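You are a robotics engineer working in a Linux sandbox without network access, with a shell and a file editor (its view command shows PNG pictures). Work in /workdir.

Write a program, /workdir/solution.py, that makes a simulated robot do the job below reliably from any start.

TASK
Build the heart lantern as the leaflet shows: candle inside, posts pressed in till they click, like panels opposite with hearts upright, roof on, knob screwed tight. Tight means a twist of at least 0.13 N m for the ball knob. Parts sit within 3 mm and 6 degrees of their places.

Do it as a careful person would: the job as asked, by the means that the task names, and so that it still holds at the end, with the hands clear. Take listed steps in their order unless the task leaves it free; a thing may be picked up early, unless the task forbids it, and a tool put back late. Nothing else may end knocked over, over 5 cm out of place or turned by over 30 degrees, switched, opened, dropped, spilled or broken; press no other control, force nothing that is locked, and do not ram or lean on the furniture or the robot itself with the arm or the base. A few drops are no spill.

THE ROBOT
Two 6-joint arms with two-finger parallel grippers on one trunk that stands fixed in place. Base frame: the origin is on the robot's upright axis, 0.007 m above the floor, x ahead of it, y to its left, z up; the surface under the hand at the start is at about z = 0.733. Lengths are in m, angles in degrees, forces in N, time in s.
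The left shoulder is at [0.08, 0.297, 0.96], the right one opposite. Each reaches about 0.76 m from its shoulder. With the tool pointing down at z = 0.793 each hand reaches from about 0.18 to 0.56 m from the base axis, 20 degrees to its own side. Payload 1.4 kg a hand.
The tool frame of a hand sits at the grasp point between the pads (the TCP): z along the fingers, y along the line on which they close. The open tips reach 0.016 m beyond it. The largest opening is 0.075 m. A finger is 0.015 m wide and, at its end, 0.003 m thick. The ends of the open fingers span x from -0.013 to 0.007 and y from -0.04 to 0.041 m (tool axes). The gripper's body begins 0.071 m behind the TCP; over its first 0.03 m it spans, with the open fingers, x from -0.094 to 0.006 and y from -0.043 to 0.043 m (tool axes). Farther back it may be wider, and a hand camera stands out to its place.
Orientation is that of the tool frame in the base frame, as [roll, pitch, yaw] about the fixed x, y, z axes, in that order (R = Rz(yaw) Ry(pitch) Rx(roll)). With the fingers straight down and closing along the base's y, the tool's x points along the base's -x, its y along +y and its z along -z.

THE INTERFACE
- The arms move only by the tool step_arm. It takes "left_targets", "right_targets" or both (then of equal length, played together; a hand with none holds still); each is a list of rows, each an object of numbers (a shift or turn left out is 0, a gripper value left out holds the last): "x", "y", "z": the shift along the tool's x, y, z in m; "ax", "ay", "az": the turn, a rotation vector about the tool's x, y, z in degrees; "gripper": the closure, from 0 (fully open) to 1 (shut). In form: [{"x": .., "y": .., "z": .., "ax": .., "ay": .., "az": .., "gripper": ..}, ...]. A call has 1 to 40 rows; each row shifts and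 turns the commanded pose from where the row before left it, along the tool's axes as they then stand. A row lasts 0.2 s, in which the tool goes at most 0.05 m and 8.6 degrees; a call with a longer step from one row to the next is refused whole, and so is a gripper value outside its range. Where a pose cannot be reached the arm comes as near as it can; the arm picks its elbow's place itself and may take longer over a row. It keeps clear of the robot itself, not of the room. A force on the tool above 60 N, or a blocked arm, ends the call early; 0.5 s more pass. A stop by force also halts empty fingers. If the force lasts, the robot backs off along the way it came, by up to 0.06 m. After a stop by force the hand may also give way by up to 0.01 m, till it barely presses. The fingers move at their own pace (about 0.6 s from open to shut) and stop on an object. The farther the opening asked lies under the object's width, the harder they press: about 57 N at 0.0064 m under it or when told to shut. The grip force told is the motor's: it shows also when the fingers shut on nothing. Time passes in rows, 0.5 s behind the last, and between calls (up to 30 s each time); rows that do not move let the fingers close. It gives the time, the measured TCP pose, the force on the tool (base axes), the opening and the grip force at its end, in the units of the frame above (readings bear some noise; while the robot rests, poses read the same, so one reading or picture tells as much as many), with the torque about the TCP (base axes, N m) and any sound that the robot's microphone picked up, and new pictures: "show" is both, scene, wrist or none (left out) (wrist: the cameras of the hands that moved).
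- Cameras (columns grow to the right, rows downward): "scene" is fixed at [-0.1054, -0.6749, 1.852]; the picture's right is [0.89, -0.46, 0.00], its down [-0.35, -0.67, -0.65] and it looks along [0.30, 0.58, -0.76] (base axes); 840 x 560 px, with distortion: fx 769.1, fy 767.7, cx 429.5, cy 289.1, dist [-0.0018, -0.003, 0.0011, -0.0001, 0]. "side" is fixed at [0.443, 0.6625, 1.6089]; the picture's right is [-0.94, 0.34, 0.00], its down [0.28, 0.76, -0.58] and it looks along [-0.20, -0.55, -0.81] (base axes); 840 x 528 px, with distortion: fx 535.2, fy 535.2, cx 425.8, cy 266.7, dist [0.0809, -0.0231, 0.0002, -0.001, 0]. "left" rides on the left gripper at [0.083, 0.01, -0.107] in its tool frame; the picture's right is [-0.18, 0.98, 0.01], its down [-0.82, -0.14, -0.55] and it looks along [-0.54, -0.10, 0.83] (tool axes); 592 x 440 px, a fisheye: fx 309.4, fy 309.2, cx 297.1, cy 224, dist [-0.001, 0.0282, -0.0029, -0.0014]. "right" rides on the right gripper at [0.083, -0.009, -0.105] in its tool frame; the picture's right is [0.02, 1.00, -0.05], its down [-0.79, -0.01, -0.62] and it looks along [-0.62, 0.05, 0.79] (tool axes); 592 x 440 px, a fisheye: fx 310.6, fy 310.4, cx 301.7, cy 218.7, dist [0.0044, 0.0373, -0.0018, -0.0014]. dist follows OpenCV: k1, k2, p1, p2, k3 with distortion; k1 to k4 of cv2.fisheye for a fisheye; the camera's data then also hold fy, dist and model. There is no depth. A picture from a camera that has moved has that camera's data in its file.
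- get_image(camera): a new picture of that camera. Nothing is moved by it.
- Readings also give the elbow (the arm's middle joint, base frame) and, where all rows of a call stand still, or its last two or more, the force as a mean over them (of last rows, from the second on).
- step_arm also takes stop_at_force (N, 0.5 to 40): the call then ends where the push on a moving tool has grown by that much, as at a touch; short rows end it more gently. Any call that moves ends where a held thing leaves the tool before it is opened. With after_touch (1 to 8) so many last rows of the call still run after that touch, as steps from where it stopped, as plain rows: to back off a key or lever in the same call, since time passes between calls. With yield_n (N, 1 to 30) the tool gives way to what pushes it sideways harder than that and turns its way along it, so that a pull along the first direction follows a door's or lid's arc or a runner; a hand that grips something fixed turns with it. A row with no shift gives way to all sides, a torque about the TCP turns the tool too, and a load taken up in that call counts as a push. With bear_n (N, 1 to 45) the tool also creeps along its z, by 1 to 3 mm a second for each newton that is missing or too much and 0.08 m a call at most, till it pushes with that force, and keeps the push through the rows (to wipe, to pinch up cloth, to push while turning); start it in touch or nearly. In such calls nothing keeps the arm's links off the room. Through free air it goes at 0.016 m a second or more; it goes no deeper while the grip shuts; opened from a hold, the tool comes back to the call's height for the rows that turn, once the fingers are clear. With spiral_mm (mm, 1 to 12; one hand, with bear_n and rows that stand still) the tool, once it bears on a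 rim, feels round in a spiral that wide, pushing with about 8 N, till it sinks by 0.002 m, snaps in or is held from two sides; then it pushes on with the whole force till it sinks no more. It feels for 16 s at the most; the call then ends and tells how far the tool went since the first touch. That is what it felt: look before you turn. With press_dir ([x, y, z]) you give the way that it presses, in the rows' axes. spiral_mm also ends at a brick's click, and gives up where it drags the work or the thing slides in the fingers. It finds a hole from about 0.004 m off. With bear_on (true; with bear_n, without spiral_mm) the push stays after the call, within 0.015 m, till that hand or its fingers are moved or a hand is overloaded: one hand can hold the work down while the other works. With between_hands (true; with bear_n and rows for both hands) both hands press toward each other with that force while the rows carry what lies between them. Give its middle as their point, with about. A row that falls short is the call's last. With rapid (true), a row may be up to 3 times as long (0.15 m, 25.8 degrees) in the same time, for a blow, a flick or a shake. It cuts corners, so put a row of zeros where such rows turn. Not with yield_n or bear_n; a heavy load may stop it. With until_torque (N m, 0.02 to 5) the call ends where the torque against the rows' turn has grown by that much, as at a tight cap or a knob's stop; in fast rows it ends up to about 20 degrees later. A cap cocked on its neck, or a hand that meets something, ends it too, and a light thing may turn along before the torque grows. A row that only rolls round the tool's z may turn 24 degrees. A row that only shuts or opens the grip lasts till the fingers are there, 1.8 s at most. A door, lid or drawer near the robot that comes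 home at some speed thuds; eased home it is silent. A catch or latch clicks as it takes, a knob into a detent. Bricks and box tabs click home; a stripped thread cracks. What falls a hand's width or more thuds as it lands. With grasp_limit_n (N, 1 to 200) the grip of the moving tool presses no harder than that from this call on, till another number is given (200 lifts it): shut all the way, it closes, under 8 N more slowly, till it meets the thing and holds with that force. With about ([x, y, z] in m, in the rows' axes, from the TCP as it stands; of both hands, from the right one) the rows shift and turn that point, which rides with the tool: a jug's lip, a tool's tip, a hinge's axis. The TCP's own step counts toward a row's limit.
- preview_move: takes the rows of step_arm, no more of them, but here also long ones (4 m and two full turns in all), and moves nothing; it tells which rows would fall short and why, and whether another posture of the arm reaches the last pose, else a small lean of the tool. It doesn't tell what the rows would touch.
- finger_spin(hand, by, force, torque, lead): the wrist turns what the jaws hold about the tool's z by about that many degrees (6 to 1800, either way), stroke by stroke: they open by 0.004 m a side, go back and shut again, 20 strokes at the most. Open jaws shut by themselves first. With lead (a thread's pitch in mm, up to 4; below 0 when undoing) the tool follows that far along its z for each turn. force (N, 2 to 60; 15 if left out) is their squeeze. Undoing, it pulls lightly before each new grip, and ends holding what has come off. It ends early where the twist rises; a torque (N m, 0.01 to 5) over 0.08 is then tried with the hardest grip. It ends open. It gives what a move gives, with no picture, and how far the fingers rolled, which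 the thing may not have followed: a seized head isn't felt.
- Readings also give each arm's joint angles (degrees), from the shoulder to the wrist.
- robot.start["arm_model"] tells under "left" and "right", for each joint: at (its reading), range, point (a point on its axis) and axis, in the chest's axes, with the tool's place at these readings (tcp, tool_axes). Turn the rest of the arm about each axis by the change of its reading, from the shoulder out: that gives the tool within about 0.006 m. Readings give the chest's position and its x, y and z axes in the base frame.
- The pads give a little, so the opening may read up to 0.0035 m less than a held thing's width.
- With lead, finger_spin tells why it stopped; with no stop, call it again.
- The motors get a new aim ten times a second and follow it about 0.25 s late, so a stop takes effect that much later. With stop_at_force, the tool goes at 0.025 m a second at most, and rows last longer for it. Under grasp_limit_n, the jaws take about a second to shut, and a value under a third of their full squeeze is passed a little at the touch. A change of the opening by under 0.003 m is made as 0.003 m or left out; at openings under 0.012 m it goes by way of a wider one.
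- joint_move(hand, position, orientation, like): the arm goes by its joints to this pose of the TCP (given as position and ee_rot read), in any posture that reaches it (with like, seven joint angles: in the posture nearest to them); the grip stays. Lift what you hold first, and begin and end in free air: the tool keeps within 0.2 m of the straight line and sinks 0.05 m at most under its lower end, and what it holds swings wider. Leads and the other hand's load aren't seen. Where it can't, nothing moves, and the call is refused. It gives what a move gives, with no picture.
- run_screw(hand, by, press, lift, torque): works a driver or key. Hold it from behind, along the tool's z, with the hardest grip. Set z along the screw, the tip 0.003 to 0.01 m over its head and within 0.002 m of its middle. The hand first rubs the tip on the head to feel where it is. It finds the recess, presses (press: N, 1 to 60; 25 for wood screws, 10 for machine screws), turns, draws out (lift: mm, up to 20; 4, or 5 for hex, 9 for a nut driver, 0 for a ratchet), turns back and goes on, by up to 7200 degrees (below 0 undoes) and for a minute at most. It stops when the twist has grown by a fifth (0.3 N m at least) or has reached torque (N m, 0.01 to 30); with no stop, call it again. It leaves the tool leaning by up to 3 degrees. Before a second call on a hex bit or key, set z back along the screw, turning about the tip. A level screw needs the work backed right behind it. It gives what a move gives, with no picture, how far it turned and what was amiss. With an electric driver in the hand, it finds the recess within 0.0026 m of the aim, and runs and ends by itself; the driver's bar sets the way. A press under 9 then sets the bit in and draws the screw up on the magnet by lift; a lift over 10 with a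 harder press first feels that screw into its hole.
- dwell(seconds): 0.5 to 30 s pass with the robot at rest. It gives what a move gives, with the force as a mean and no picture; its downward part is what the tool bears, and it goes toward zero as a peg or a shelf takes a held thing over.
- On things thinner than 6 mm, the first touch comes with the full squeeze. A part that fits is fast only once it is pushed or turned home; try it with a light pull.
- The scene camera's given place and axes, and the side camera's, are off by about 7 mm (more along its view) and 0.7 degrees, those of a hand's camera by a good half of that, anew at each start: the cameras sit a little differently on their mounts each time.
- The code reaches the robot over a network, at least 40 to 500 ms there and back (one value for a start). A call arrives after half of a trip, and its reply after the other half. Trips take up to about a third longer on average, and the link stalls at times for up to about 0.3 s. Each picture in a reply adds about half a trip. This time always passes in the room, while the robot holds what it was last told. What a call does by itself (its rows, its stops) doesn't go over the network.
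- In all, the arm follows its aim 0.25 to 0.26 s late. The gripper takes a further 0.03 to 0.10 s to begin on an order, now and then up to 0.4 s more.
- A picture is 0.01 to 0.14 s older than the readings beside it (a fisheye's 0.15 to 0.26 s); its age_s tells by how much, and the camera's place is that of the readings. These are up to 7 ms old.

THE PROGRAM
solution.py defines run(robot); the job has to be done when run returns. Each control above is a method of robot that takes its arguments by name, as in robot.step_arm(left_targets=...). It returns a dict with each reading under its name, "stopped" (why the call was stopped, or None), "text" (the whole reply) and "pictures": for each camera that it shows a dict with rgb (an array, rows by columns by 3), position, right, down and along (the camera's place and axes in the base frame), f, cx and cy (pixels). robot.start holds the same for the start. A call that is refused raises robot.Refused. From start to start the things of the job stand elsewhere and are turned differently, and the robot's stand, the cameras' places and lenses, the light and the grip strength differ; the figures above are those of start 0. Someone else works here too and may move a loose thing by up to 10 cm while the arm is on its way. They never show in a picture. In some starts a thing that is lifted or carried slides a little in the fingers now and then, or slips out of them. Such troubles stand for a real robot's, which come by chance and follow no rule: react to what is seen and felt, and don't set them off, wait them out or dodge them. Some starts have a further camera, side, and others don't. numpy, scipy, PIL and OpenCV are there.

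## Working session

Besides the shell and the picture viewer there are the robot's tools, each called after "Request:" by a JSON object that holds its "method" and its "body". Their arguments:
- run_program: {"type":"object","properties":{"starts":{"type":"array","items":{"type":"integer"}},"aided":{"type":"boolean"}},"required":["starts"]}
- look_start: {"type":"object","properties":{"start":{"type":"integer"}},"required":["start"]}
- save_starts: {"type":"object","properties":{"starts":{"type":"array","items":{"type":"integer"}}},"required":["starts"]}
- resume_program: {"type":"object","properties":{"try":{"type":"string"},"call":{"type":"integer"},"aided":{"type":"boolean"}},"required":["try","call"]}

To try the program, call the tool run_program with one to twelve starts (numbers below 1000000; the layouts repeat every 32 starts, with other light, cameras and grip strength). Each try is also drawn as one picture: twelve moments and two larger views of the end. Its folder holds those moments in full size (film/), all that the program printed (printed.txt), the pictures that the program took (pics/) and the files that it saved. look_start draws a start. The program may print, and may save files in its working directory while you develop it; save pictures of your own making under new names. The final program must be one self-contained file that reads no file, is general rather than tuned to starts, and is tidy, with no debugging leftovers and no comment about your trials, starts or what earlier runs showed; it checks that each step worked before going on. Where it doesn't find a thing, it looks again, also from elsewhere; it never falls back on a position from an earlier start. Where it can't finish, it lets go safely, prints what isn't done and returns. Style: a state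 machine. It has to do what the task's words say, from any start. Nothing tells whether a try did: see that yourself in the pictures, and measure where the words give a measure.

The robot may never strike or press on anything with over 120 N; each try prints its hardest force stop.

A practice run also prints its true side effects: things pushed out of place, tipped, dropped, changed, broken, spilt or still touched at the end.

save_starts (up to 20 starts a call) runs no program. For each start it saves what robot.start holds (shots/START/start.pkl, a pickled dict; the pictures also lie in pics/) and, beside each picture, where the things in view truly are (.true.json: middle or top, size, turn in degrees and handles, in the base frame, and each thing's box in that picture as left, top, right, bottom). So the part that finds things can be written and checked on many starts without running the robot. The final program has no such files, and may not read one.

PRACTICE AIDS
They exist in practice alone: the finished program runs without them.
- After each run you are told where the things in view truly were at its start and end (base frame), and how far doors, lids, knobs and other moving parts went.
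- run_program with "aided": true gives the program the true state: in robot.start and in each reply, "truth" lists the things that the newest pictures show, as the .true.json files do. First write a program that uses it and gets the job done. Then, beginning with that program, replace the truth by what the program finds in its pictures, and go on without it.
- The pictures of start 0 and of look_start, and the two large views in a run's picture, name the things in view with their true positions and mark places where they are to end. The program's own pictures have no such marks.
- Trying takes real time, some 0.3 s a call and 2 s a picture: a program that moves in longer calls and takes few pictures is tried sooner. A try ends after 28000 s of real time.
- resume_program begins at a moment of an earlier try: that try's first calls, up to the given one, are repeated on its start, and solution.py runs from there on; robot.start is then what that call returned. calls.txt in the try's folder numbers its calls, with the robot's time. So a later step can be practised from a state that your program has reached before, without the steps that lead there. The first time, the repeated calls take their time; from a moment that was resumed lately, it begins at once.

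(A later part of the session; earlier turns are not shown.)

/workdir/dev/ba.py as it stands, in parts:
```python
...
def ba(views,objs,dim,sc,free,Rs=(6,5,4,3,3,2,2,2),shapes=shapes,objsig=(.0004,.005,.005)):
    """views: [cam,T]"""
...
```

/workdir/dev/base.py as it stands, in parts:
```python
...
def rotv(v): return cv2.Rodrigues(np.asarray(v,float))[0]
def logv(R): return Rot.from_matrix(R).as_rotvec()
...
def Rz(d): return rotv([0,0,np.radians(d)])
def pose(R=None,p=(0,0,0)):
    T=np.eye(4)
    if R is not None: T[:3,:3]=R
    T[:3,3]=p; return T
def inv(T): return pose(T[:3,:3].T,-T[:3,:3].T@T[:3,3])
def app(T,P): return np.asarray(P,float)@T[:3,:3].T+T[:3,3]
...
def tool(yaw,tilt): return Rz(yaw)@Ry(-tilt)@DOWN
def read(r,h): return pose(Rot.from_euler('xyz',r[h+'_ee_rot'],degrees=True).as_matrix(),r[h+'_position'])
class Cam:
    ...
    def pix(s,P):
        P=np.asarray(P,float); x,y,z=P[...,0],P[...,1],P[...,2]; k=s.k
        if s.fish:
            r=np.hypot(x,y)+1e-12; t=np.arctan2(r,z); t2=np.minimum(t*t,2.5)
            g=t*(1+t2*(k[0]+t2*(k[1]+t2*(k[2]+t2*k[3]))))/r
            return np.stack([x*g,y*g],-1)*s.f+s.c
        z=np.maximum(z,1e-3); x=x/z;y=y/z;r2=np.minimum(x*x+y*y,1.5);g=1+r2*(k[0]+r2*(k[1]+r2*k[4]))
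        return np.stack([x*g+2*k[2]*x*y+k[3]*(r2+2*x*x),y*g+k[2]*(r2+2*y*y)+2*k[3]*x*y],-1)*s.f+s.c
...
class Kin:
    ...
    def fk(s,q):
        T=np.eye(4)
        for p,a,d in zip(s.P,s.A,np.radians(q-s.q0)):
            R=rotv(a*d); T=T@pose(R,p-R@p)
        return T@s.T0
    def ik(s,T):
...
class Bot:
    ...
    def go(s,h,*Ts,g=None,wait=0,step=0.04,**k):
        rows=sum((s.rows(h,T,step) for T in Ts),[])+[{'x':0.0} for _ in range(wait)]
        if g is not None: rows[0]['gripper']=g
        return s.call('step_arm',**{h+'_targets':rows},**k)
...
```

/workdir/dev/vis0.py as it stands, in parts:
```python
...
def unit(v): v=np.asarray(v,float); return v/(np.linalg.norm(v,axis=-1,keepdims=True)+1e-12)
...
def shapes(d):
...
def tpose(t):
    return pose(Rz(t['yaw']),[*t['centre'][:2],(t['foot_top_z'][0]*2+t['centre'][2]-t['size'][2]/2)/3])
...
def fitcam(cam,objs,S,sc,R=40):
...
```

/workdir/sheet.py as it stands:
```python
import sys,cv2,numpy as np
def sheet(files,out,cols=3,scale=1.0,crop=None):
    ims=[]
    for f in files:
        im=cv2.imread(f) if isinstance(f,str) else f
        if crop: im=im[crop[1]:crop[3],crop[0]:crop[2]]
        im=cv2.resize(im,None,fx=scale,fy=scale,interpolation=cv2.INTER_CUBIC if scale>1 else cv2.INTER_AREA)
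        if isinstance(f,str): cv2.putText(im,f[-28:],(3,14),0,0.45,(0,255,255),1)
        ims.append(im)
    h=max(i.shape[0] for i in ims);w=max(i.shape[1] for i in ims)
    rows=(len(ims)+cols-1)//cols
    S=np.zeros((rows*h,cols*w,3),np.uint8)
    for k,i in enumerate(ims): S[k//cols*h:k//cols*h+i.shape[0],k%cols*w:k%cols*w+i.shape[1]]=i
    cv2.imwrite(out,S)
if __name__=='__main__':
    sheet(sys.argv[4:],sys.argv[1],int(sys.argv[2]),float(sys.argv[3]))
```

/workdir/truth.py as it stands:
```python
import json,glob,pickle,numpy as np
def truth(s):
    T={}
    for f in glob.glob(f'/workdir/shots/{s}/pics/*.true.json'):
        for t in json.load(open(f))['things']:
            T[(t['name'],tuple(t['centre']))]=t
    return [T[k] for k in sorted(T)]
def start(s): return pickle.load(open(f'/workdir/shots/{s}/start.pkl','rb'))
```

Request:
{"method": "run_program", "body": {"starts": [3,6,8,23], "aided": true}}

```text
start 3: the program ran to its end; ended at 112 s after 41 calls; force stops 0; side effects: none; picture: runs/006_start3/film.png
truly, at the start (base frame, m): lantern base middle [0.414, -0.138, 0.765], turned -128.0 degrees; flameless candle middle [0.542, -0.157, 0.791], turned 54.0 degrees; lantern panel middle [0.491, 0.189, 0.817], turned 173.0 degrees; lantern panel middle [0.478, 0.107, 0.817], turned -174.0 degrees; lantern panel middle [0.472, 0.024, 0.817], turned 173.0 degrees; lantern panel middle [0.478, 0.079, 0.817], turned 173.0 degrees; lantern roof middle [0.278, -0.47, 0.786], turned 110.0 degrees; lantern post middle [0.438, -0.462, 0.825], turned -107.0 degrees; lantern post middle [0.456, -0.405, 0.825], turned -11.0 degrees; lantern post middle [0.473, -0.347, 0.825], turned 162.0 degrees; lantern post middle [0.491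, -0.289, 0.825], turned 67.0 degrees; ball knob middle [0.307, -0.05, 0.764], turned 29.0 degrees; post rack middle [0.464, -0.376, 0.76], turned 73.0 degrees; lantern project board middle [0.416, -0.137, 0.746], turned -101.0 degrees; panel rack middle [0.481, 0.106, 0.764], turned -97.0 degrees
truly, at the end (base frame, m): lantern base middle [0.414, -0.138, 0.765], turned -128.0 degrees; flameless candle middle [0.542, -0.157, 0.791], turned 54.0 degrees; lantern panel middle [0.491, 0.189, 0.817], turned 173.0 degrees; lantern panel middle [0.478, 0.107, 0.817], turned -174.0 degrees; lantern panel middle [0.472, 0.024, 0.817], turned 173.0 degrees; lantern panel middle [0.478, 0.079, 0.817], turned 173.0 degrees; lantern roof middle [0.278, -0.47, 0.786], turned 110.0 degrees; lantern post middle [0.438, -0.462, 0.825], turned -107.0 degrees; lantern post middle [0.456, -0.405, 0.825], turned -11.0 degrees; lantern post middle [0.473, -0.347, 0.825], turned 162.0 degrees; lantern post middle [0.491, -0.289, 0.825], turned 67.0 degrees; ball knob middle [0.307, -0.05, 0.764], turned 29.0 degrees; post rack middle [0.464, -0.376, 0.76], turned 73.0 degrees; lantern project board middle [0.416, -0.137, 0.746], turned -101.0 degrees

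start 6: the program ran to its end; ended at 103 s after 40 calls; force stops 0; side effects: none; picture: runs/006_start6/film.png
truly, at the start (base frame, m): lantern base middle [0.347, 0.104, 0.759], turned 171.0 degrees; flameless candle middle [0.544, 0.16, 0.784], turned -68.0 degrees; lantern panel middle [0.404, 0.237, 0.808], turned -58.0 degrees; lantern panel middle [0.449, 0.265, 0.808], turned -58.0 degrees; lantern panel middle [0.539, 0.322, 0.808], turned -58.0 degrees; lantern panel middle [0.499, 0.284, 0.808], turned -58.0 degrees; lantern roof middle [0.36, -0.288, 0.779], turned 43.0 degrees; lantern post middle [0.516, -0.107, 0.816], turned 179.0 degrees; lantern post middle [0.516, -0.165, 0.816], turned -94.0 degrees; lantern post middle [0.516, -0.223, 0.816], turned -97.0 degrees; lantern post middle [0.515, -0.281, 0.816], turned 173.0 degrees; ball knob middle [0.671, -0.233, 0.75], turned 110.0 degrees; lantern project board middle [0.421, 0.061, 0.739], turned -91.0 degrees; panel rack middle [0.471, 0.279, 0.757], turned 32.0 degrees; pink t-shirt middle [0.455, -0.741, 0.763], its own corners (two of the hem, then the upper outer ends) [[0.392, -0.722, 0.737], [0.42, -0.81, 0.737], [0.45, -0.837, 0.736], [0.412, -0.659, 0.736]], the middle of its top edge [0.554, -0.763, 0.737], 20% lying open; post rack middle [0.516, -0.194, 0.754], turned -90.0 degrees
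truly, at the end (base frame, m): lantern base middle [0.347, 0.104, 0.759], turned 171.0 degrees; flameless candle middle [0.544, 0.16, 0.784], turned -68.0 degrees; lantern panel middle [0.403, 0.23, 0.808], turned -56.0 degrees; lantern panel middle [0.447, 0.265, 0.808], turned -57.0 degrees; lantern panel middle [0.536, 0.323, 0.808], turned -57.0 degrees; lantern panel middle [0.497, 0.285, 0.808], turned -57.0 degrees; lantern roof middle [0.36, -0.288, 0.779], turned 43.0 degrees; lantern post middle [0.516, -0.107, 0.816], turned 179.0 degrees; lantern post middle [0.516, -0.165, 0.816], turned -94.0 degrees; lantern post middle [0.516, -0.223, 0.816], turned -96.0 degrees; lantern post middle [0.515, -0.281, 0.816], turned 174.0 degrees; ball knob middle [0.671, -0.233, 0.75], turned 110.0 degrees; panel rack middle [0.469, 0.28, 0.757], turned 34.0 degrees; pink t-shirt middle [0.455, -0.741, 0.763], its own corners (two of the hem, then the upper outer ends) [[0.392, -0.722, 0.737], [0.42, -0.81, 0.737], [0.45, -0.837, 0.736], [0.412, -0.659, 0.736]], the middle of its top edge [0.554, -0.763, 0.737], 20% lying open; lantern project board middle [0.421, 0.061, 0.739], turned -91.0 degrees

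start 8: the program ran to its end; ended at 118 s after 41 calls; force stops 0; side effects: none; picture: runs/006_start8/film.png
truly, at the start (base frame, m): lantern base middle [0.418, 0.092, 0.764], turned -81.0 degrees; flameless candle middle [0.189, 0.241, 0.791], turned 100.0 degrees; lantern panel middle [0.344, 0.352, 0.819], turned 6.0 degrees; lantern panel middle [0.362, 0.256, 0.819], turned 8.0 degrees; lantern panel middle [0.37, 0.197, 0.819], turned 8.0 degrees; lantern panel middle [0.374, 0.292, 0.819], turned 7.0 degrees; lantern roof middle [0.293, -0.302, 0.786], turned 82.0 degrees; lantern post middle [0.458, -0.301, 0.828], turned 15.0 degrees; lantern post middle [0.449, -0.237, 0.828], turned -166.0 degrees; lantern post middle [0.44, -0.173, 0.828], turned 13.0 degrees; lantern post middle [0.43, -0.109, 0.828], turned 14.0 degrees; ball knob middle [0.334, -0.062, 0.762], turned 33.0 degrees; lantern project board middle [0.334, 0.057, 0.743], turned -86.0 degrees; post rack middle [0.444, -0.205, 0.759], turned 98.0 degrees; panel rack middle [0.358, 0.286, 0.762], turned 98.0 degrees; lantern leaflet middle [0.646, 0.117, 0.865], turned -87.0 degrees
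truly, at the end (base frame, m): lantern base middle [0.418, 0.092, 0.764], turned -81.0 degrees; flameless candle middle [0.189, 0.241, 0.791], turned 100.0 degrees; lantern panel middle [0.344, 0.352, 0.819], turned 6.0 degrees; lantern panel middle [0.362, 0.256, 0.819], turned 8.0 degrees; lantern panel middle [0.37, 0.197, 0.819], turned 8.0 degrees; lantern panel middle [0.374, 0.292, 0.819], turned 7.0 degrees; lantern roof middle [0.293, -0.302, 0.786], turned 82.0 degrees; lantern post middle [0.458, -0.301, 0.828], turned 15.0 degrees; lantern post middle [0.449, -0.237, 0.828], turned -166.0 degrees; lantern post middle [0.44, -0.173, 0.828], turned 13.0 degrees; lantern post middle [0.43, -0.109, 0.828], turned 14.0 degrees; ball knob middle [0.334, -0.062, 0.762], turned 33.0 degrees; panel rack middle [0.358, 0.286, 0.762], turned 98.0 degrees; post rack middle [0.444, -0.205, 0.759], turned 98.0 degrees; pink t-shirt middle [0.436, -0.754, 0.767], its own corners (two of the hem, then the upper outer ends) [[0.372, -0.741, 0.74], [0.408, -0.826, 0.74], [0.44, -0.851, 0.74], [0.386, -0.676, 0.74]], the middle of its top edge [0.537, -0.768, 0.741], 20% lying open

start 23: the program ran to its end; ended at 122 s after 40 calls; force stops 0; side effects: none; picture: runs/006_start23/film.png
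truly, at the start (base frame, m): lantern base middle [0.482, -0.082, 0.77], turned 7.0 degrees; flameless candle middle [0.537, 0.105, 0.796], turned 130.0 degrees; lantern panel middle [0.466, 0.27, 0.822], turned -16.0 degrees; lantern panel middle [0.457, 0.237, 0.822], turned 165.0 degrees; lantern panel middle [0.421, 0.107, 0.822], turned 165.0 degrees; lantern panel middle [0.436, 0.161, 0.822], turned 164.0 degrees; lantern roof middle [0.318, -0.374, 0.791], turned 77.0 degrees; lantern post middle [0.522, -0.398, 0.831], turned -77.0 degrees; lantern post middle [0.508, -0.338, 0.831], turned -161.0 degrees; lantern post middle [0.495, -0.278, 0.831], turned -167.0 degrees; lantern post middle [0.481, -0.218, 0.831], turned -71.0 degrees; ball knob middle [0.614, -0.305, 0.76], turned 57.0 degrees; post rack middle [0.501, -0.308, 0.765], turned 103.0 degrees; lantern project board middle [0.417, -0.051, 0.75], turned -91.0 degrees; panel rack middle [0.443, 0.189, 0.769], turned 74.0 degrees
truly, at the end (base frame, m): lantern base middle [0.482, -0.082, 0.77], turned 7.0 degrees; flameless candle middle [0.537, 0.105, 0.796], turned 130.0 degrees; lantern panel middle [0.466, 0.27, 0.822], turned -16.0 degrees; lantern panel middle [0.457, 0.237, 0.822], turned 165.0 degrees; lantern panel middle [0.421, 0.107, 0.822], turned 165.0 degrees; lantern panel middle [0.436, 0.161, 0.822], turned 164.0 degrees; lantern roof middle [0.318, -0.374, 0.791], turned 77.0 degrees; lantern post middle [0.522, -0.398, 0.831], turned -77.0 degrees; lantern post middle [0.508, -0.338, 0.831], turned -161.0 degrees; lantern post middle [0.495, -0.278, 0.831], turned -167.0 degrees; lantern post middle [0.481, -0.218, 0.831], turned -71.0 degrees; ball knob middle [0.614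, -0.305, 0.76], turned 57.0 degrees; post rack middle [0.501, -0.308, 0.765], turned 103.0 degrees; panel rack middle [0.443, 0.189, 0.769], turned 74.0 degrees
```

```bash
cd /workdir; cat > t4.py <<'E'
import sys; sys.path.insert(0,'/workdir/dev')
from ba import *
from truth import *
def scale(T):
    g=lambda n,i:[t for t in T if t['name']==n][0]['size'][i]
    return (g('lantern base',0)+g('lantern roof',0)+g('lantern post',2)+g('panel rack',0)+g('lantern panel',2))/(.136+.142+.132+.2+.117)
for s in map(int,sys.argv[1:]):
    dim={'bh': 23, 'bw': 68, 'H': 50, 'hw': 5.9, 'ri': 24.25, 'ro': 26.85, 'rz': 30.5, 'pw': 10, 'gw': 2.5, 'gd': 4.7, 'ch': 57, 'cr': 22.4, 'rw': 71, 'r0': 2.62, 'r1': 14.67, 'rin': 65.71, 'kw': 17.84, 'k0': 40.79, 'k1': 61.07, 'pt': 2, 'pl': 44.0, 'kr': 15}
    S=shapes(dim); objs=[(t['name'],tpose(t)) for t in truth(s) if t['name'] in S and not t['tilt']]; sc=scale(truth(s))
    if s==6: objs=[o for o in objs if 'panel' not in o[0]]
    log=pickle.load(open(f'runs/006_start{s}/log.pkl','rb')); V=[]
    for i,(nm,k,r) in enumerate(log):
        for h,p in r.get('pictures',{}).items():
            c=Cam(p)
            if c.fish:
                b=cv2.GaussianBlur(c.rgb,(0,0),2).astype(int); m=((b.max(2)<80)&(b[...,0]-b[...,2]<10)).astype(np.uint8); m[:180]=0
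                c.mask=cv2.dilate(cv2.morphologyEx(m,cv2.MORPH_OPEN,np.ones((5,5))),np.ones((9,9)))
            try: T,q=fitcam(c,objs,S,sc)
            except Exception: q=0
            if q>.55: V.append((i,h,c,T,q))
    views=[[c,T] for i,h,c,T,q in V]; print(s,len(V))
    objs=ba(views,objs,dim,sc,list(dim),Rs=(4,3,3,2,2,2))
    pickle.dump(([(i,h,c,v[1],q) for (i,h,c,T,q),v in zip(V,views)],objs,sc),open(f'v/V_{s}.pkl','wb'))
E
export OMP_NUM_THREADS=1 OPENBLAS_NUM_THREADS=1; (python3 t4.py 3 6 & python3 t4.py 8 23; wait)
cat > t3.py <<'E'
import sys; sys.path.insert(0,'/workdir/dev')
from ba import *
def frames(K,q):
    T=np.eye(4);P=[];A=[]
    for p,a,d in zip(K.P,K.A,np.radians(q-K.q0)):
        P.append(app(T,p));A.append(T[:3,:3]@a);R=rotv(a*d); T=T@pose(R,p-R@p)
    return np.array(P),np.array(A),T@K.T0
def feats(K,q,c,dq):
    P,A,T=frames(K,q); J=np.r_[np.cross(A,c-P).T*1000*np.pi/180,A.T*4]
    cm=[(P[1]+P[2])/2,(P[2]+P[3])/2,P[3]*.3+P[4]*.7,app(T,K.W),app(T,[-.04,0,-.09])]; ms=[1.3,.9,.45,.4,.6]
    tau=np.array([sum(m*np.cross(x-P[j],[0,0,-9.8])@A[j] for k,(x,m) in enumerate(zip(cm,ms)) if k+1>=j) for j in range(6)])
    R=T[:3,:3];Z3=np.zeros((3,3))
    return dict(off=J*1.5,mt=np.r_[R,Z3]*3,mr=np.r_[Z3,R*4]*.3,sag=J*tau*[0,.2,.2,1,1,1],gain=J*(q-[0,20,90,50,90,0])*.02,
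      sin=np.c_[J*np.sin(np.radians(q)),J*np.cos(np.radians(q))]*1,sin2=np.c_[J*np.sin(2*np.radians(q)),J*np.cos(2*np.radians(q))]*.5,back=J*np.tanh(dq)*.3,gback=J*np.tanh(tau/.03)*.3,
      base=np.c_[np.r_[np.eye(3),Z3]*3,np.r_[np.cross(np.eye(3),c-P[0]).T*17.45,np.eye(3)*4]*.5],
      link=np.r_[unit([P[2]-P[1],P[3]-P[2],P[4]-P[3]]).T,Z3]*2)
data=[]
for s in(0,3,6,8,23):
    log=pickle.load(open(f'runs/00{6 if s else 5}_start{s}/log.pkl','rb')); d=log[0][2]; V=pickle.load(open(f'v/V_{s}.pkl','rb'))[0] if s else pickle.load(open('v/V2.pkl','rb'))
    for h in('left','right'):
        K=Kin(d['arm_model'][h],np.array(d['chest position'])); F=[];y=[]
        for i,hh,c,T,_ in V:
            if hh!=h: continue
            q=K.ik(read(log[i][2],h))[0]; j=max(i-1,0)
            while 'left_position' not in log[j][2]: j-=1
            A,B=read(log[j][2],h),read(log[i][2],h); C=pose(B[:3,:3]@rotv(logv(B[:3,:3].T@A[:3,:3])*.1),B[:3,3]*.9+A[:3,3]*.1)
            F.append(feats(K,q,c.T[:3,3],(q-K.ik(C)[0])*5)); y.append(np.r_[(T[:3,3]-c.T[:3,3])*1000,np.degrees(logv(T[:3,:3]@c.T[:3,:3].T))*4])
        data.append((s,h,F,np.array(y)))
pickle.dump(data,open('v/cal.pkl','wb'))
for ex in([],['sag'],['gain'],['sin'],['sin2'],['back'],['gback'],['base'],['link'],['sag','gain'],['sag','base'],['sag','sin'],['sag','gain','back','gback'],['sag','gain','back','gback','base','link','sin']):
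    out=[];ll=0
    for s,h,F,y in data:
        A=np.concatenate([np.concatenate([f[k] for k in['off','mt','mr']+ex],1) for f in F]); w=np.ones(len(A))
        for _ in range(4):
            H=A.T@(A*w[:,None])+np.eye(A.shape[1])*.4; x=np.linalg.solve(H,A.T@(w*y.ravel())); r=y.ravel()-A@x; w=1/(1+(r/2)**2)
        out.append(np.median(abs(r))*1.48)
    print(ex,np.round(out,2))
E
python3 t3.py
```

```text
3 42
0.182 {'bh': 22.62, 'bw': 68.03, 'H': 50.0, 'hw': 5.96, 'ri': 24.92, 'ro': 25.62, 'rz': 27.93, 'pw': 9.71, 'gw': 2.52, 'gd': 4.7, 'ch': 56.27, 'cr': 22.39, 'rw': 70.85, 'r0': 2.27, 'r1': 14.58, 'rin': 65.51, 'kw': 17.73, 'k0': 40.23, 'k1': 61.0, 'pt': 1.96, 'pl': 44.09, 'kr': 14.73}
6 39
0.221 {'bh': 22.42, 'bw': 68.07, 'H': 50.03, 'hw': 5.88, 'ri': 23.88, 'ro': 26.99, 'rz': 29.23, 'pw': 9.66, 'gw': 2.46, 'gd': 4.61, 'ch': 56.82, 'cr': 22.31, 'rw': 70.87, 'r0': 2.56, 'r1': 14.85, 'rin': 65.5, 'kw': 17.75, 'k0': 40.79, 'k1': 61.16, 'pt': 2.0, 'pl': 44.0, 'kr': 15.0}
8 43
0.192 {'bh': 22.55, 'bw': 68.08, 'H': 50.02, 'hw': 5.88, 'ri': 23.94, 'ro': 27.06, 'rz': 29.67, 'pw': 9.76, 'gw': 2.55, 'gd': 4.76, 'ch': 56.89, 'cr': 22.26, 'rw': 70.76, 'r0': 2.74, 'r1': 14.89, 'rin': 65.47, 'kw': 17.86, 'k0': 40.81, 'k1': 61.01, 'pt': 1.9, 'pl': 44.16, 'kr': 14.65}
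23 42
0.154 {'bh': 22.58, 'bw': 68.05, 'H': 50.0, 'hw': 5.99, 'ri': 24.17, 'ro': 26.62, 'rz': 29.12, 'pw': 9.78, 'gw': 2.6, 'gd': 4.77, 'ch': 56.46, 'cr': 22.29, 'rw': 70.72, 'r0': 3.26, 'r1': 14.92, 'rin': 65.37, 'kw': 17.71, 'k0': 40.61, 'k1': 61.23, 'pt': 1.93, 'pl': 44.11, 'kr': 15.0}
[] [1.2  0.54 0.88 1.06 1.54 1.14 1.12 0.92 1.13 1.01]
['sag'] [1.08 0.35 0.87 0.99 1.49 1.24 1.1  0.97 0.91 1.15]
['gain'] [1.13 0.36 0.79 1.15 1.64 1.24 1.08 0.95 0.88 0.98]
['sin'] [1.12 0.33 0.77 1.14 1.53 1.16 1.04 0.94 0.87 0.9 ]
['sin2'] [1.   0.32 0.82 1.1  1.31 1.13 1.02 0.93 0.82 0.92]
['back'] [1.04 0.54 0.79 1.18 1.13 1.14 1.01 0.88 1.03 1.05]
['gback'] [1.1  0.54 0.91 0.97 1.39 1.12 0.95 0.85 1.16 1.11]
['base'] [0.44 0.31 0.43 0.58 0.63 0.61 0.58 0.65 0.5  0.51]
['link'] [1.   0.57 0.92 0.95 1.18 1.15 0.89 0.94 0.97 1.05]
['sag', 'gain'] [1.04 0.31 0.8  1.14 1.42 1.23 1.17 0.97 0.89 1.06]
['sag', 'base'] [0.35 0.31 0.41 0.45 0.52 0.48 0.42 0.39 0.41 0.31]
['sag', 'sin'] [1.   0.27 0.78 1.19 1.31 1.21 1.05 0.92 0.82 0.94]
['sag', 'gain', 'back', 'gback'] [1.04 0.26 0.61 1.23 1.17 0.87 0.87 0.84 0.78 0.96]
['sag', 'gain', 'back', 'gback', 'base', 'link', 'sin'] [0.24 0.25 0.22 0.34 0.41 0.28 0.31 0.24 0.23 0.19]
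```

```bash
cd /workdir; cat > t5.py <<'E'
import pickle,numpy as np
np.set_printoptions(precision=2,suppress=True,linewidth=200)
data=pickle.load(open('v/cal.pkl','rb'))
keys=list(data[0][2][0]); sizes=[data[0][2][0][k].shape[1] for k in keys]; N=sum(sizes)
sig=np.ones(N); noise=np.ones(6)*.5
for it in range(150):
    E=np.zeros(N); R=[];Xs=[]
    for s,h,F,y in data:
        A=np.concatenate([np.concatenate([f[k] for k in keys],1) for f in F]); nz=np.tile(noise,len(F)); w=1/nz**2*.1
        for _ in range(4):
            C=np.linalg.inv(A.T@(A*w[:,None])+np.diag(1/sig**2)); x=C@A.T@(w*y.ravel()); r=y.ravel()-A@x; e=np.repeat(((r/nz)**2).reshape(-1,6).mean(1),6); w=1/nz**2/np.maximum(1,e/2.5)**2
        E+=x*x+np.diag(C); R.append((r*r+((A@C)*A).sum(1)).reshape(-1,6)[e[::6]<4]); Xs.append(x)
    sig=np.sqrt(E/len(data)); noise=np.sqrt(np.concatenate(R).mean(0))
print('noise mm,deg',noise/[1,1,1,4,4,4])
U=dict(off=1.5,mt=3,mr=.3,sag=np.array([0,.2,.2,1,1,1]),gain=.02*100,sin=1,sin2=.5,back=.3,gback=.3,base=np.array([3,3,3,.5,.5,.5]),link=2)
i=0;Xs=np.array(Xs)
for k,n in zip(keys,sizes): print(k,'sig',sig[i:i+n]*U[k],'mean',Xs[:,i:i+n].mean(0)*U[k]); i+=n
E
python3 t5.py
```

```text
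noise mm,deg [0.35 0.44 0.38 0.05 0.08 0.06]
off sig [0.24 0.33 0.47 1.71 0.99 1.8 ] mean [-0.07  0.19  0.21  0.19 -0.35 -0.6 ]
mt sig [2.99 1.81 2.61] mean [-1.71  0.75 -1.12]
mr sig [0.16 0.19 1.24] mean [-0.04 -0.   -0.35]
sag sig [0.   0.05 0.01 0.47 0.49 0.66] mean [0.   0.04 0.   0.44 0.23 0.05]
gain sig [0.1  0.06 0.02 0.04 0.08 0.01] mean [ 0.02  0.   -0.   -0.   -0.01 -0.  ]
sin sig [0.03 0.04 0.02 0.03 0.06 0.   0.03 0.04 0.01 0.09 0.06 0.01] mean [ 0.    0.   -0.   -0.    0.   -0.   -0.    0.    0.    0.02  0.01  0.  ]
sin2 sig [0.04 0.02 0.01 0.09 0.17 0.   0.01 0.01 0.01 0.01 0.02 0.04] mean [ 0.01  0.    0.    0.03  0.12 -0.   -0.    0.    0.    0.   -0.    0.01]
back sig [0.12 0.01 0.   0.   0.03 0.03] mean [-0.12 -0.    0.   -0.   -0.02 -0.02]
gback sig [0.3  0.02 0.27 0.12 0.08 0.02] mean [0.   0.   0.07 0.04 0.05 0.  ]
base sig [7.98 1.45 2.57 0.11 1.01 0.23] mean [ 2.65 -0.48 -1.43 -0.01 -0.94  0.01]
link sig [0.3  0.59 0.21] mean [-0.05  0.22  0.01]
```

```bash
cd /workdir
cat > t6.py <<'E'
import sys; sys.path.insert(0,'/workdir/dev')
from ba import *
from truth import *
from sheet import sheet
import os
# mean picture of the open fingers on the pad planes and on the plane x=0.006
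S=sorted(map(int,os.listdir('shots')))
z,x=np.mgrid[.03:-.11:-.00025,-.08:.03:.00025]; z2,y2=np.mgrid[.03:-.11:-.00025,-.07:.07:.00025]
A=[[],[],[]];M=[]
for s in S:
    d=start(s)
    for h in('left','right'):
        c=Cam(d['pictures'][h]); T=inv(c.T)@read(d,h); g=cv2.cvtColor(c.rgb,cv2.COLOR_RGB2GRAY); M.append(np.r_[inv(T)[:3,3],Rot.from_matrix(inv(T)[:3,:3]@Rz(-90)).as_euler('zxy',degrees=True),c.f[0],c.rgb.shape[:2],d[h+'_finger_gap']])
        for k,P in enumerate((np.stack([x,x*0-.0375,z],-1),np.stack([x,x*0+.0375,z],-1),np.stack([y2*0+.006,y2,z2],-1))):
            A[k].append(cv2.remap(g,c.pix(app(T,P)).astype(np.float32),None,cv2.INTER_LINEAR))
M=np.array(M);print(M.mean(0),M.min(0),M.max(0),sep='\n')
ims=[]
for k in range(6):
    im=cv2.cvtColor(np.clip((np.minimum(A[k],110).mean(0) if k<3 else A[k-3][1]*1.)*2.3,0,255).astype(np.uint8),cv2.COLOR_GRAY2BGR)
    im[::40,::4]=(0,0,255); im[::4,::40]=(0,0,255); im[120]=(0,255,0); im[:,320 if k%3<2 else 280]=(0,255,0); ims.append(im)
cv2.imwrite('v/a.png',np.vstack([np.hstack(ims[:3]),np.hstack(ims[3:])]))
E
python3 t6.py
```

```text
[  0.0831  -0.0003  -0.1064   0.1508   0.0342 -37.7164 300.9394 440.     592.       0.075 ]
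[  0.0766  -0.0141  -0.1098 -10.3122  -7.1527 -42.7374 275.1    440.     592.       0.0749]
[  0.0899   0.0135  -0.103   10.3795   7.4059 -32.5839 328.5    440.     592.       0.0752]
```

View /workdir/v/a.png

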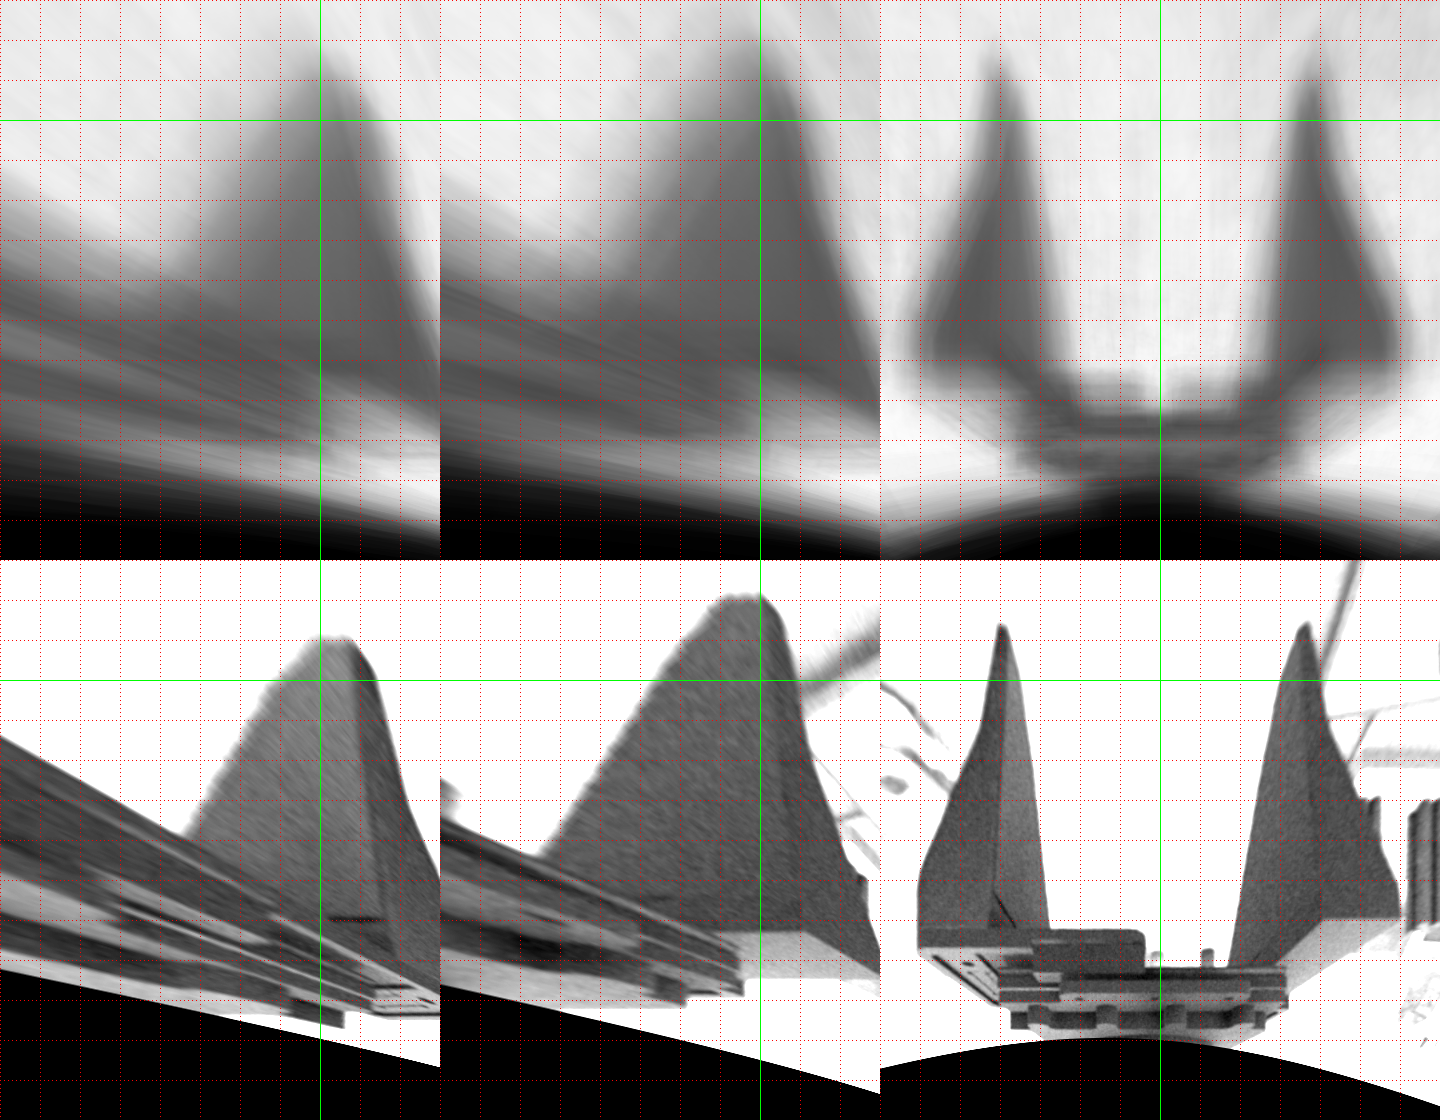

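```bash
cd /workdir
cat > solution.py <<'E'
import sys; sys.path.insert(0,'/workdir/dev')
from base import *
def run(robot):
    b=Bot(robot); rng=np.random.default_rng(1); h='left'; K=b.kin[h]; out=open('out.txt','w')
    def show(t,T): 
        R=read(b.r,h); print(t,((R[:3,3]-T[:3,3])*1000).round(1),'dq',(K.ik(R)[0]-K.ik(T)[0]).round(2),'F',b.r[h+'_wrist_force'],file=out)
    T0=pose(tool(-25,20),[.42,.13,.96]); q0=K.ik(T0)[0]
    sh=lambda T,d:pose(T[:3,:3],T[:3,3]+d)
    def away(): b.go(h,K.fk(q0+rng.choice([-2,2],6)))
    for name,amp,n,rep in(('none',0,1,1),('d10',1,10,1),('d20',1,20,1),('d10x2',1,10,2),('small20',.5,20,1)):
        for i in range(5):
            away(); A=np.array([.5,.9,.9,.7,.5,.8])*amp
            b.go(h,T0,*[K.fk(q0+A*(-1)**k*(1-k/n)) for k in range(n+1) for _ in range(rep)]); show(name,T0)
    for name,step in(('desc fast',.01),('desc slow',.002),('desc vslow',.0007)):
        for i in range(4):
            away(); b.go(h,sh(T0,[0,0.005,.025]),sh(T0,[0,0,.02])); b.go(h,T0,step=step); show(name,T0)
    for j in (0,1,2,3):
        q=q0.copy()
        for d in [.1]*9+[-.1]*12:
            q[j]+=d; b.go(h,K.fk(q)); print('%.2f'%(K.ik(read(b.r,h))[0][j]-q0[j]),end=' ',file=out)
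        print('joint',j,file=out)
E
```

```text
(no output)
```

Request:
{"method": "run_program", "body": {"starts": [4,9]}}

```text
start 4: the program ran to its end; ended at 292 s after 170 calls; force stops 0; side effects: none; picture: runs/007_start4/film.png
truly, at the start (base frame, m): lantern base middle [0.418, 0.052, 0.773], turned 162.0 degrees; flameless candle middle [0.413, 0.287, 0.798], turned -11.0 degrees; lantern panel middle [0.499, 0.237, 0.823], turned 156.0 degrees; lantern panel middle [0.542, 0.336, 0.823], turned -24.0 degrees; lantern panel middle [0.477, 0.188, 0.823], turned 156.0 degrees; lantern panel middle [0.521, 0.286, 0.823], turned -24.0 degrees; lantern roof middle [0.344, -0.26, 0.793], turned -12.0 degrees; lantern post middle [0.465, -0.331, 0.831], turned -104.0 degrees; lantern post middle [0.485, -0.275, 0.831], turned -110.0 degrees; lantern post middle [0.505, -0.22, 0.831], turned -14.0 degrees; lantern post middle [0.525, -0.165, 0.831], turned 64.0 degrees; ball knob middle [0.305, -0.078, 0.771], turned 69.0 degrees; panel rack middle [0.51, 0.262, 0.771], turned 66.0 degrees; post rack middle [0.495, -0.248, 0.768], turned 70.0 degrees; pink t-shirt middle [0.333, -0.854, 0.777], its own corners (two of the hem, then the upper outer ends) [[0.274, -0.826, 0.751], [0.288, -0.917, 0.751], [0.314, -0.948, 0.75], [0.303, -0.766, 0.75]], the middle of its top edge [0.428, -0.891, 0.751], 20% lying open
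truly, at the end (base frame, m): lantern base middle [0.418, 0.052, 0.773], turned 162.0 degrees; flameless candle middle [0.413, 0.287, 0.798], turned -11.0 degrees; lantern panel middle [0.499, 0.237, 0.823], turned 156.0 degrees; lantern panel middle [0.542, 0.336, 0.823], turned -24.0 degrees; lantern panel middle [0.477, 0.188, 0.823], turned 156.0 degrees; lantern panel middle [0.521, 0.286, 0.823], turned -24.0 degrees; lantern roof middle [0.344, -0.26, 0.793], turned -12.0 degrees; lantern post middle [0.465, -0.331, 0.831], turned -104.0 degrees; lantern post middle [0.485, -0.275, 0.831], turned -110.0 degrees; lantern post middle [0.505, -0.22, 0.831], turned -14.0 degrees; lantern post middle [0.525, -0.165, 0.831], turned 64.0 degrees; ball knob middle [0.305, -0.078, 0.771], turned 69.0 degrees; lantern project board middle [0.44, 0.037, 0.754], turned -98.0 degrees; panel rack middle [0.51, 0.262, 0.771], turned 66.0 degrees; post rack middle [0.495, -0.248, 0.768], turned 70.0 degrees; lantern leaflet middle [0.767, -0.074, 0.877], turned -107.0 degrees

start 9: the program ran to its end; ended at 266 s after 170 calls; force stops 0; side effects: none; picture: runs/007_start9/film.png
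truly, at the start (base frame, m): lantern base middle [0.575, 0.067, 0.762], turned 161.0 degrees; flameless candle middle [0.479, 0.157, 0.786], turned 4.0 degrees; lantern panel middle [0.546, 0.352, 0.811], turned 153.0 degrees; lantern panel middle [0.518, 0.221, 0.811], turned -14.0 degrees; lantern panel middle [0.523, 0.25, 0.811], turned 154.0 degrees; lantern panel middle [0.539, 0.308, 0.811], turned -11.0 degrees; lantern roof middle [0.32, -0.173, 0.781], turned -139.0 degrees; lantern post middle [0.478, -0.097, 0.819], turned -84.0 degrees; lantern post middle [0.491, -0.154, 0.819], turned -167.0 degrees; lantern post middle [0.503, -0.211, 0.819], turned 18.0 degrees; lantern post middle [0.515, -0.268, 0.819], turned -82.0 degrees; ball knob middle [0.397, 0.121, 0.76], turned 152.0 degrees; pink t-shirt middle [0.309, -0.772, 0.766], its own corners (two of the hem, then the upper outer ends) [[0.252, -0.739, 0.74], [0.259, -0.83, 0.74], [0.282, -0.864, 0.739], [0.286, -0.681, 0.739]], the middle of its top edge [0.401, -0.816, 0.74], 20% lying open; panel rack middle [0.538, 0.298, 0.76], turned 76.0 degrees
truly, at the end (base frame, m): lantern base middle [0.575, 0.067, 0.762], turned 161.0 degrees; flameless candle middle [0.479, 0.157, 0.786], turned 4.0 degrees; lantern panel middle [0.546, 0.352, 0.811], turned 153.0 degrees; lantern panel middle [0.518, 0.221, 0.811], turned -14.0 degrees; lantern panel middle [0.523, 0.25, 0.811], turned 154.0 degrees; lantern panel middle [0.539, 0.308, 0.811], turned -11.0 degrees; lantern roof middle [0.32, -0.173, 0.781], turned -139.0 degrees; lantern post middle [0.478, -0.097, 0.819], turned -84.0 degrees; lantern post middle [0.491, -0.154, 0.819], turned -167.0 degrees; lantern post middle [0.503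, -0.211, 0.819], turned 18.0 degrees; lantern post middle [0.515, -0.268, 0.819], turned -82.0 degrees; ball knob middle [0.397, 0.121, 0.76], turned 152.0 degrees; lantern project board middle [0.47, 0.069, 0.742], turned -103.0 degrees; panel rack middle [0.538, 0.298, 0.76], turned 76.0 degrees; post rack middle [0.497, -0.183, 0.757], turned -78.0 degrees; pink t-shirt middle [0.309, -0.772, 0.766], its own corners (two of the hem, then the upper outer ends) [[0.252, -0.739, 0.74], [0.259, -0.83, 0.74], [0.282, -0.864, 0.739], [0.286, -0.681, 0.739]], the middle of its top edge [0.401, -0.816, 0.74], 20% lying open
```

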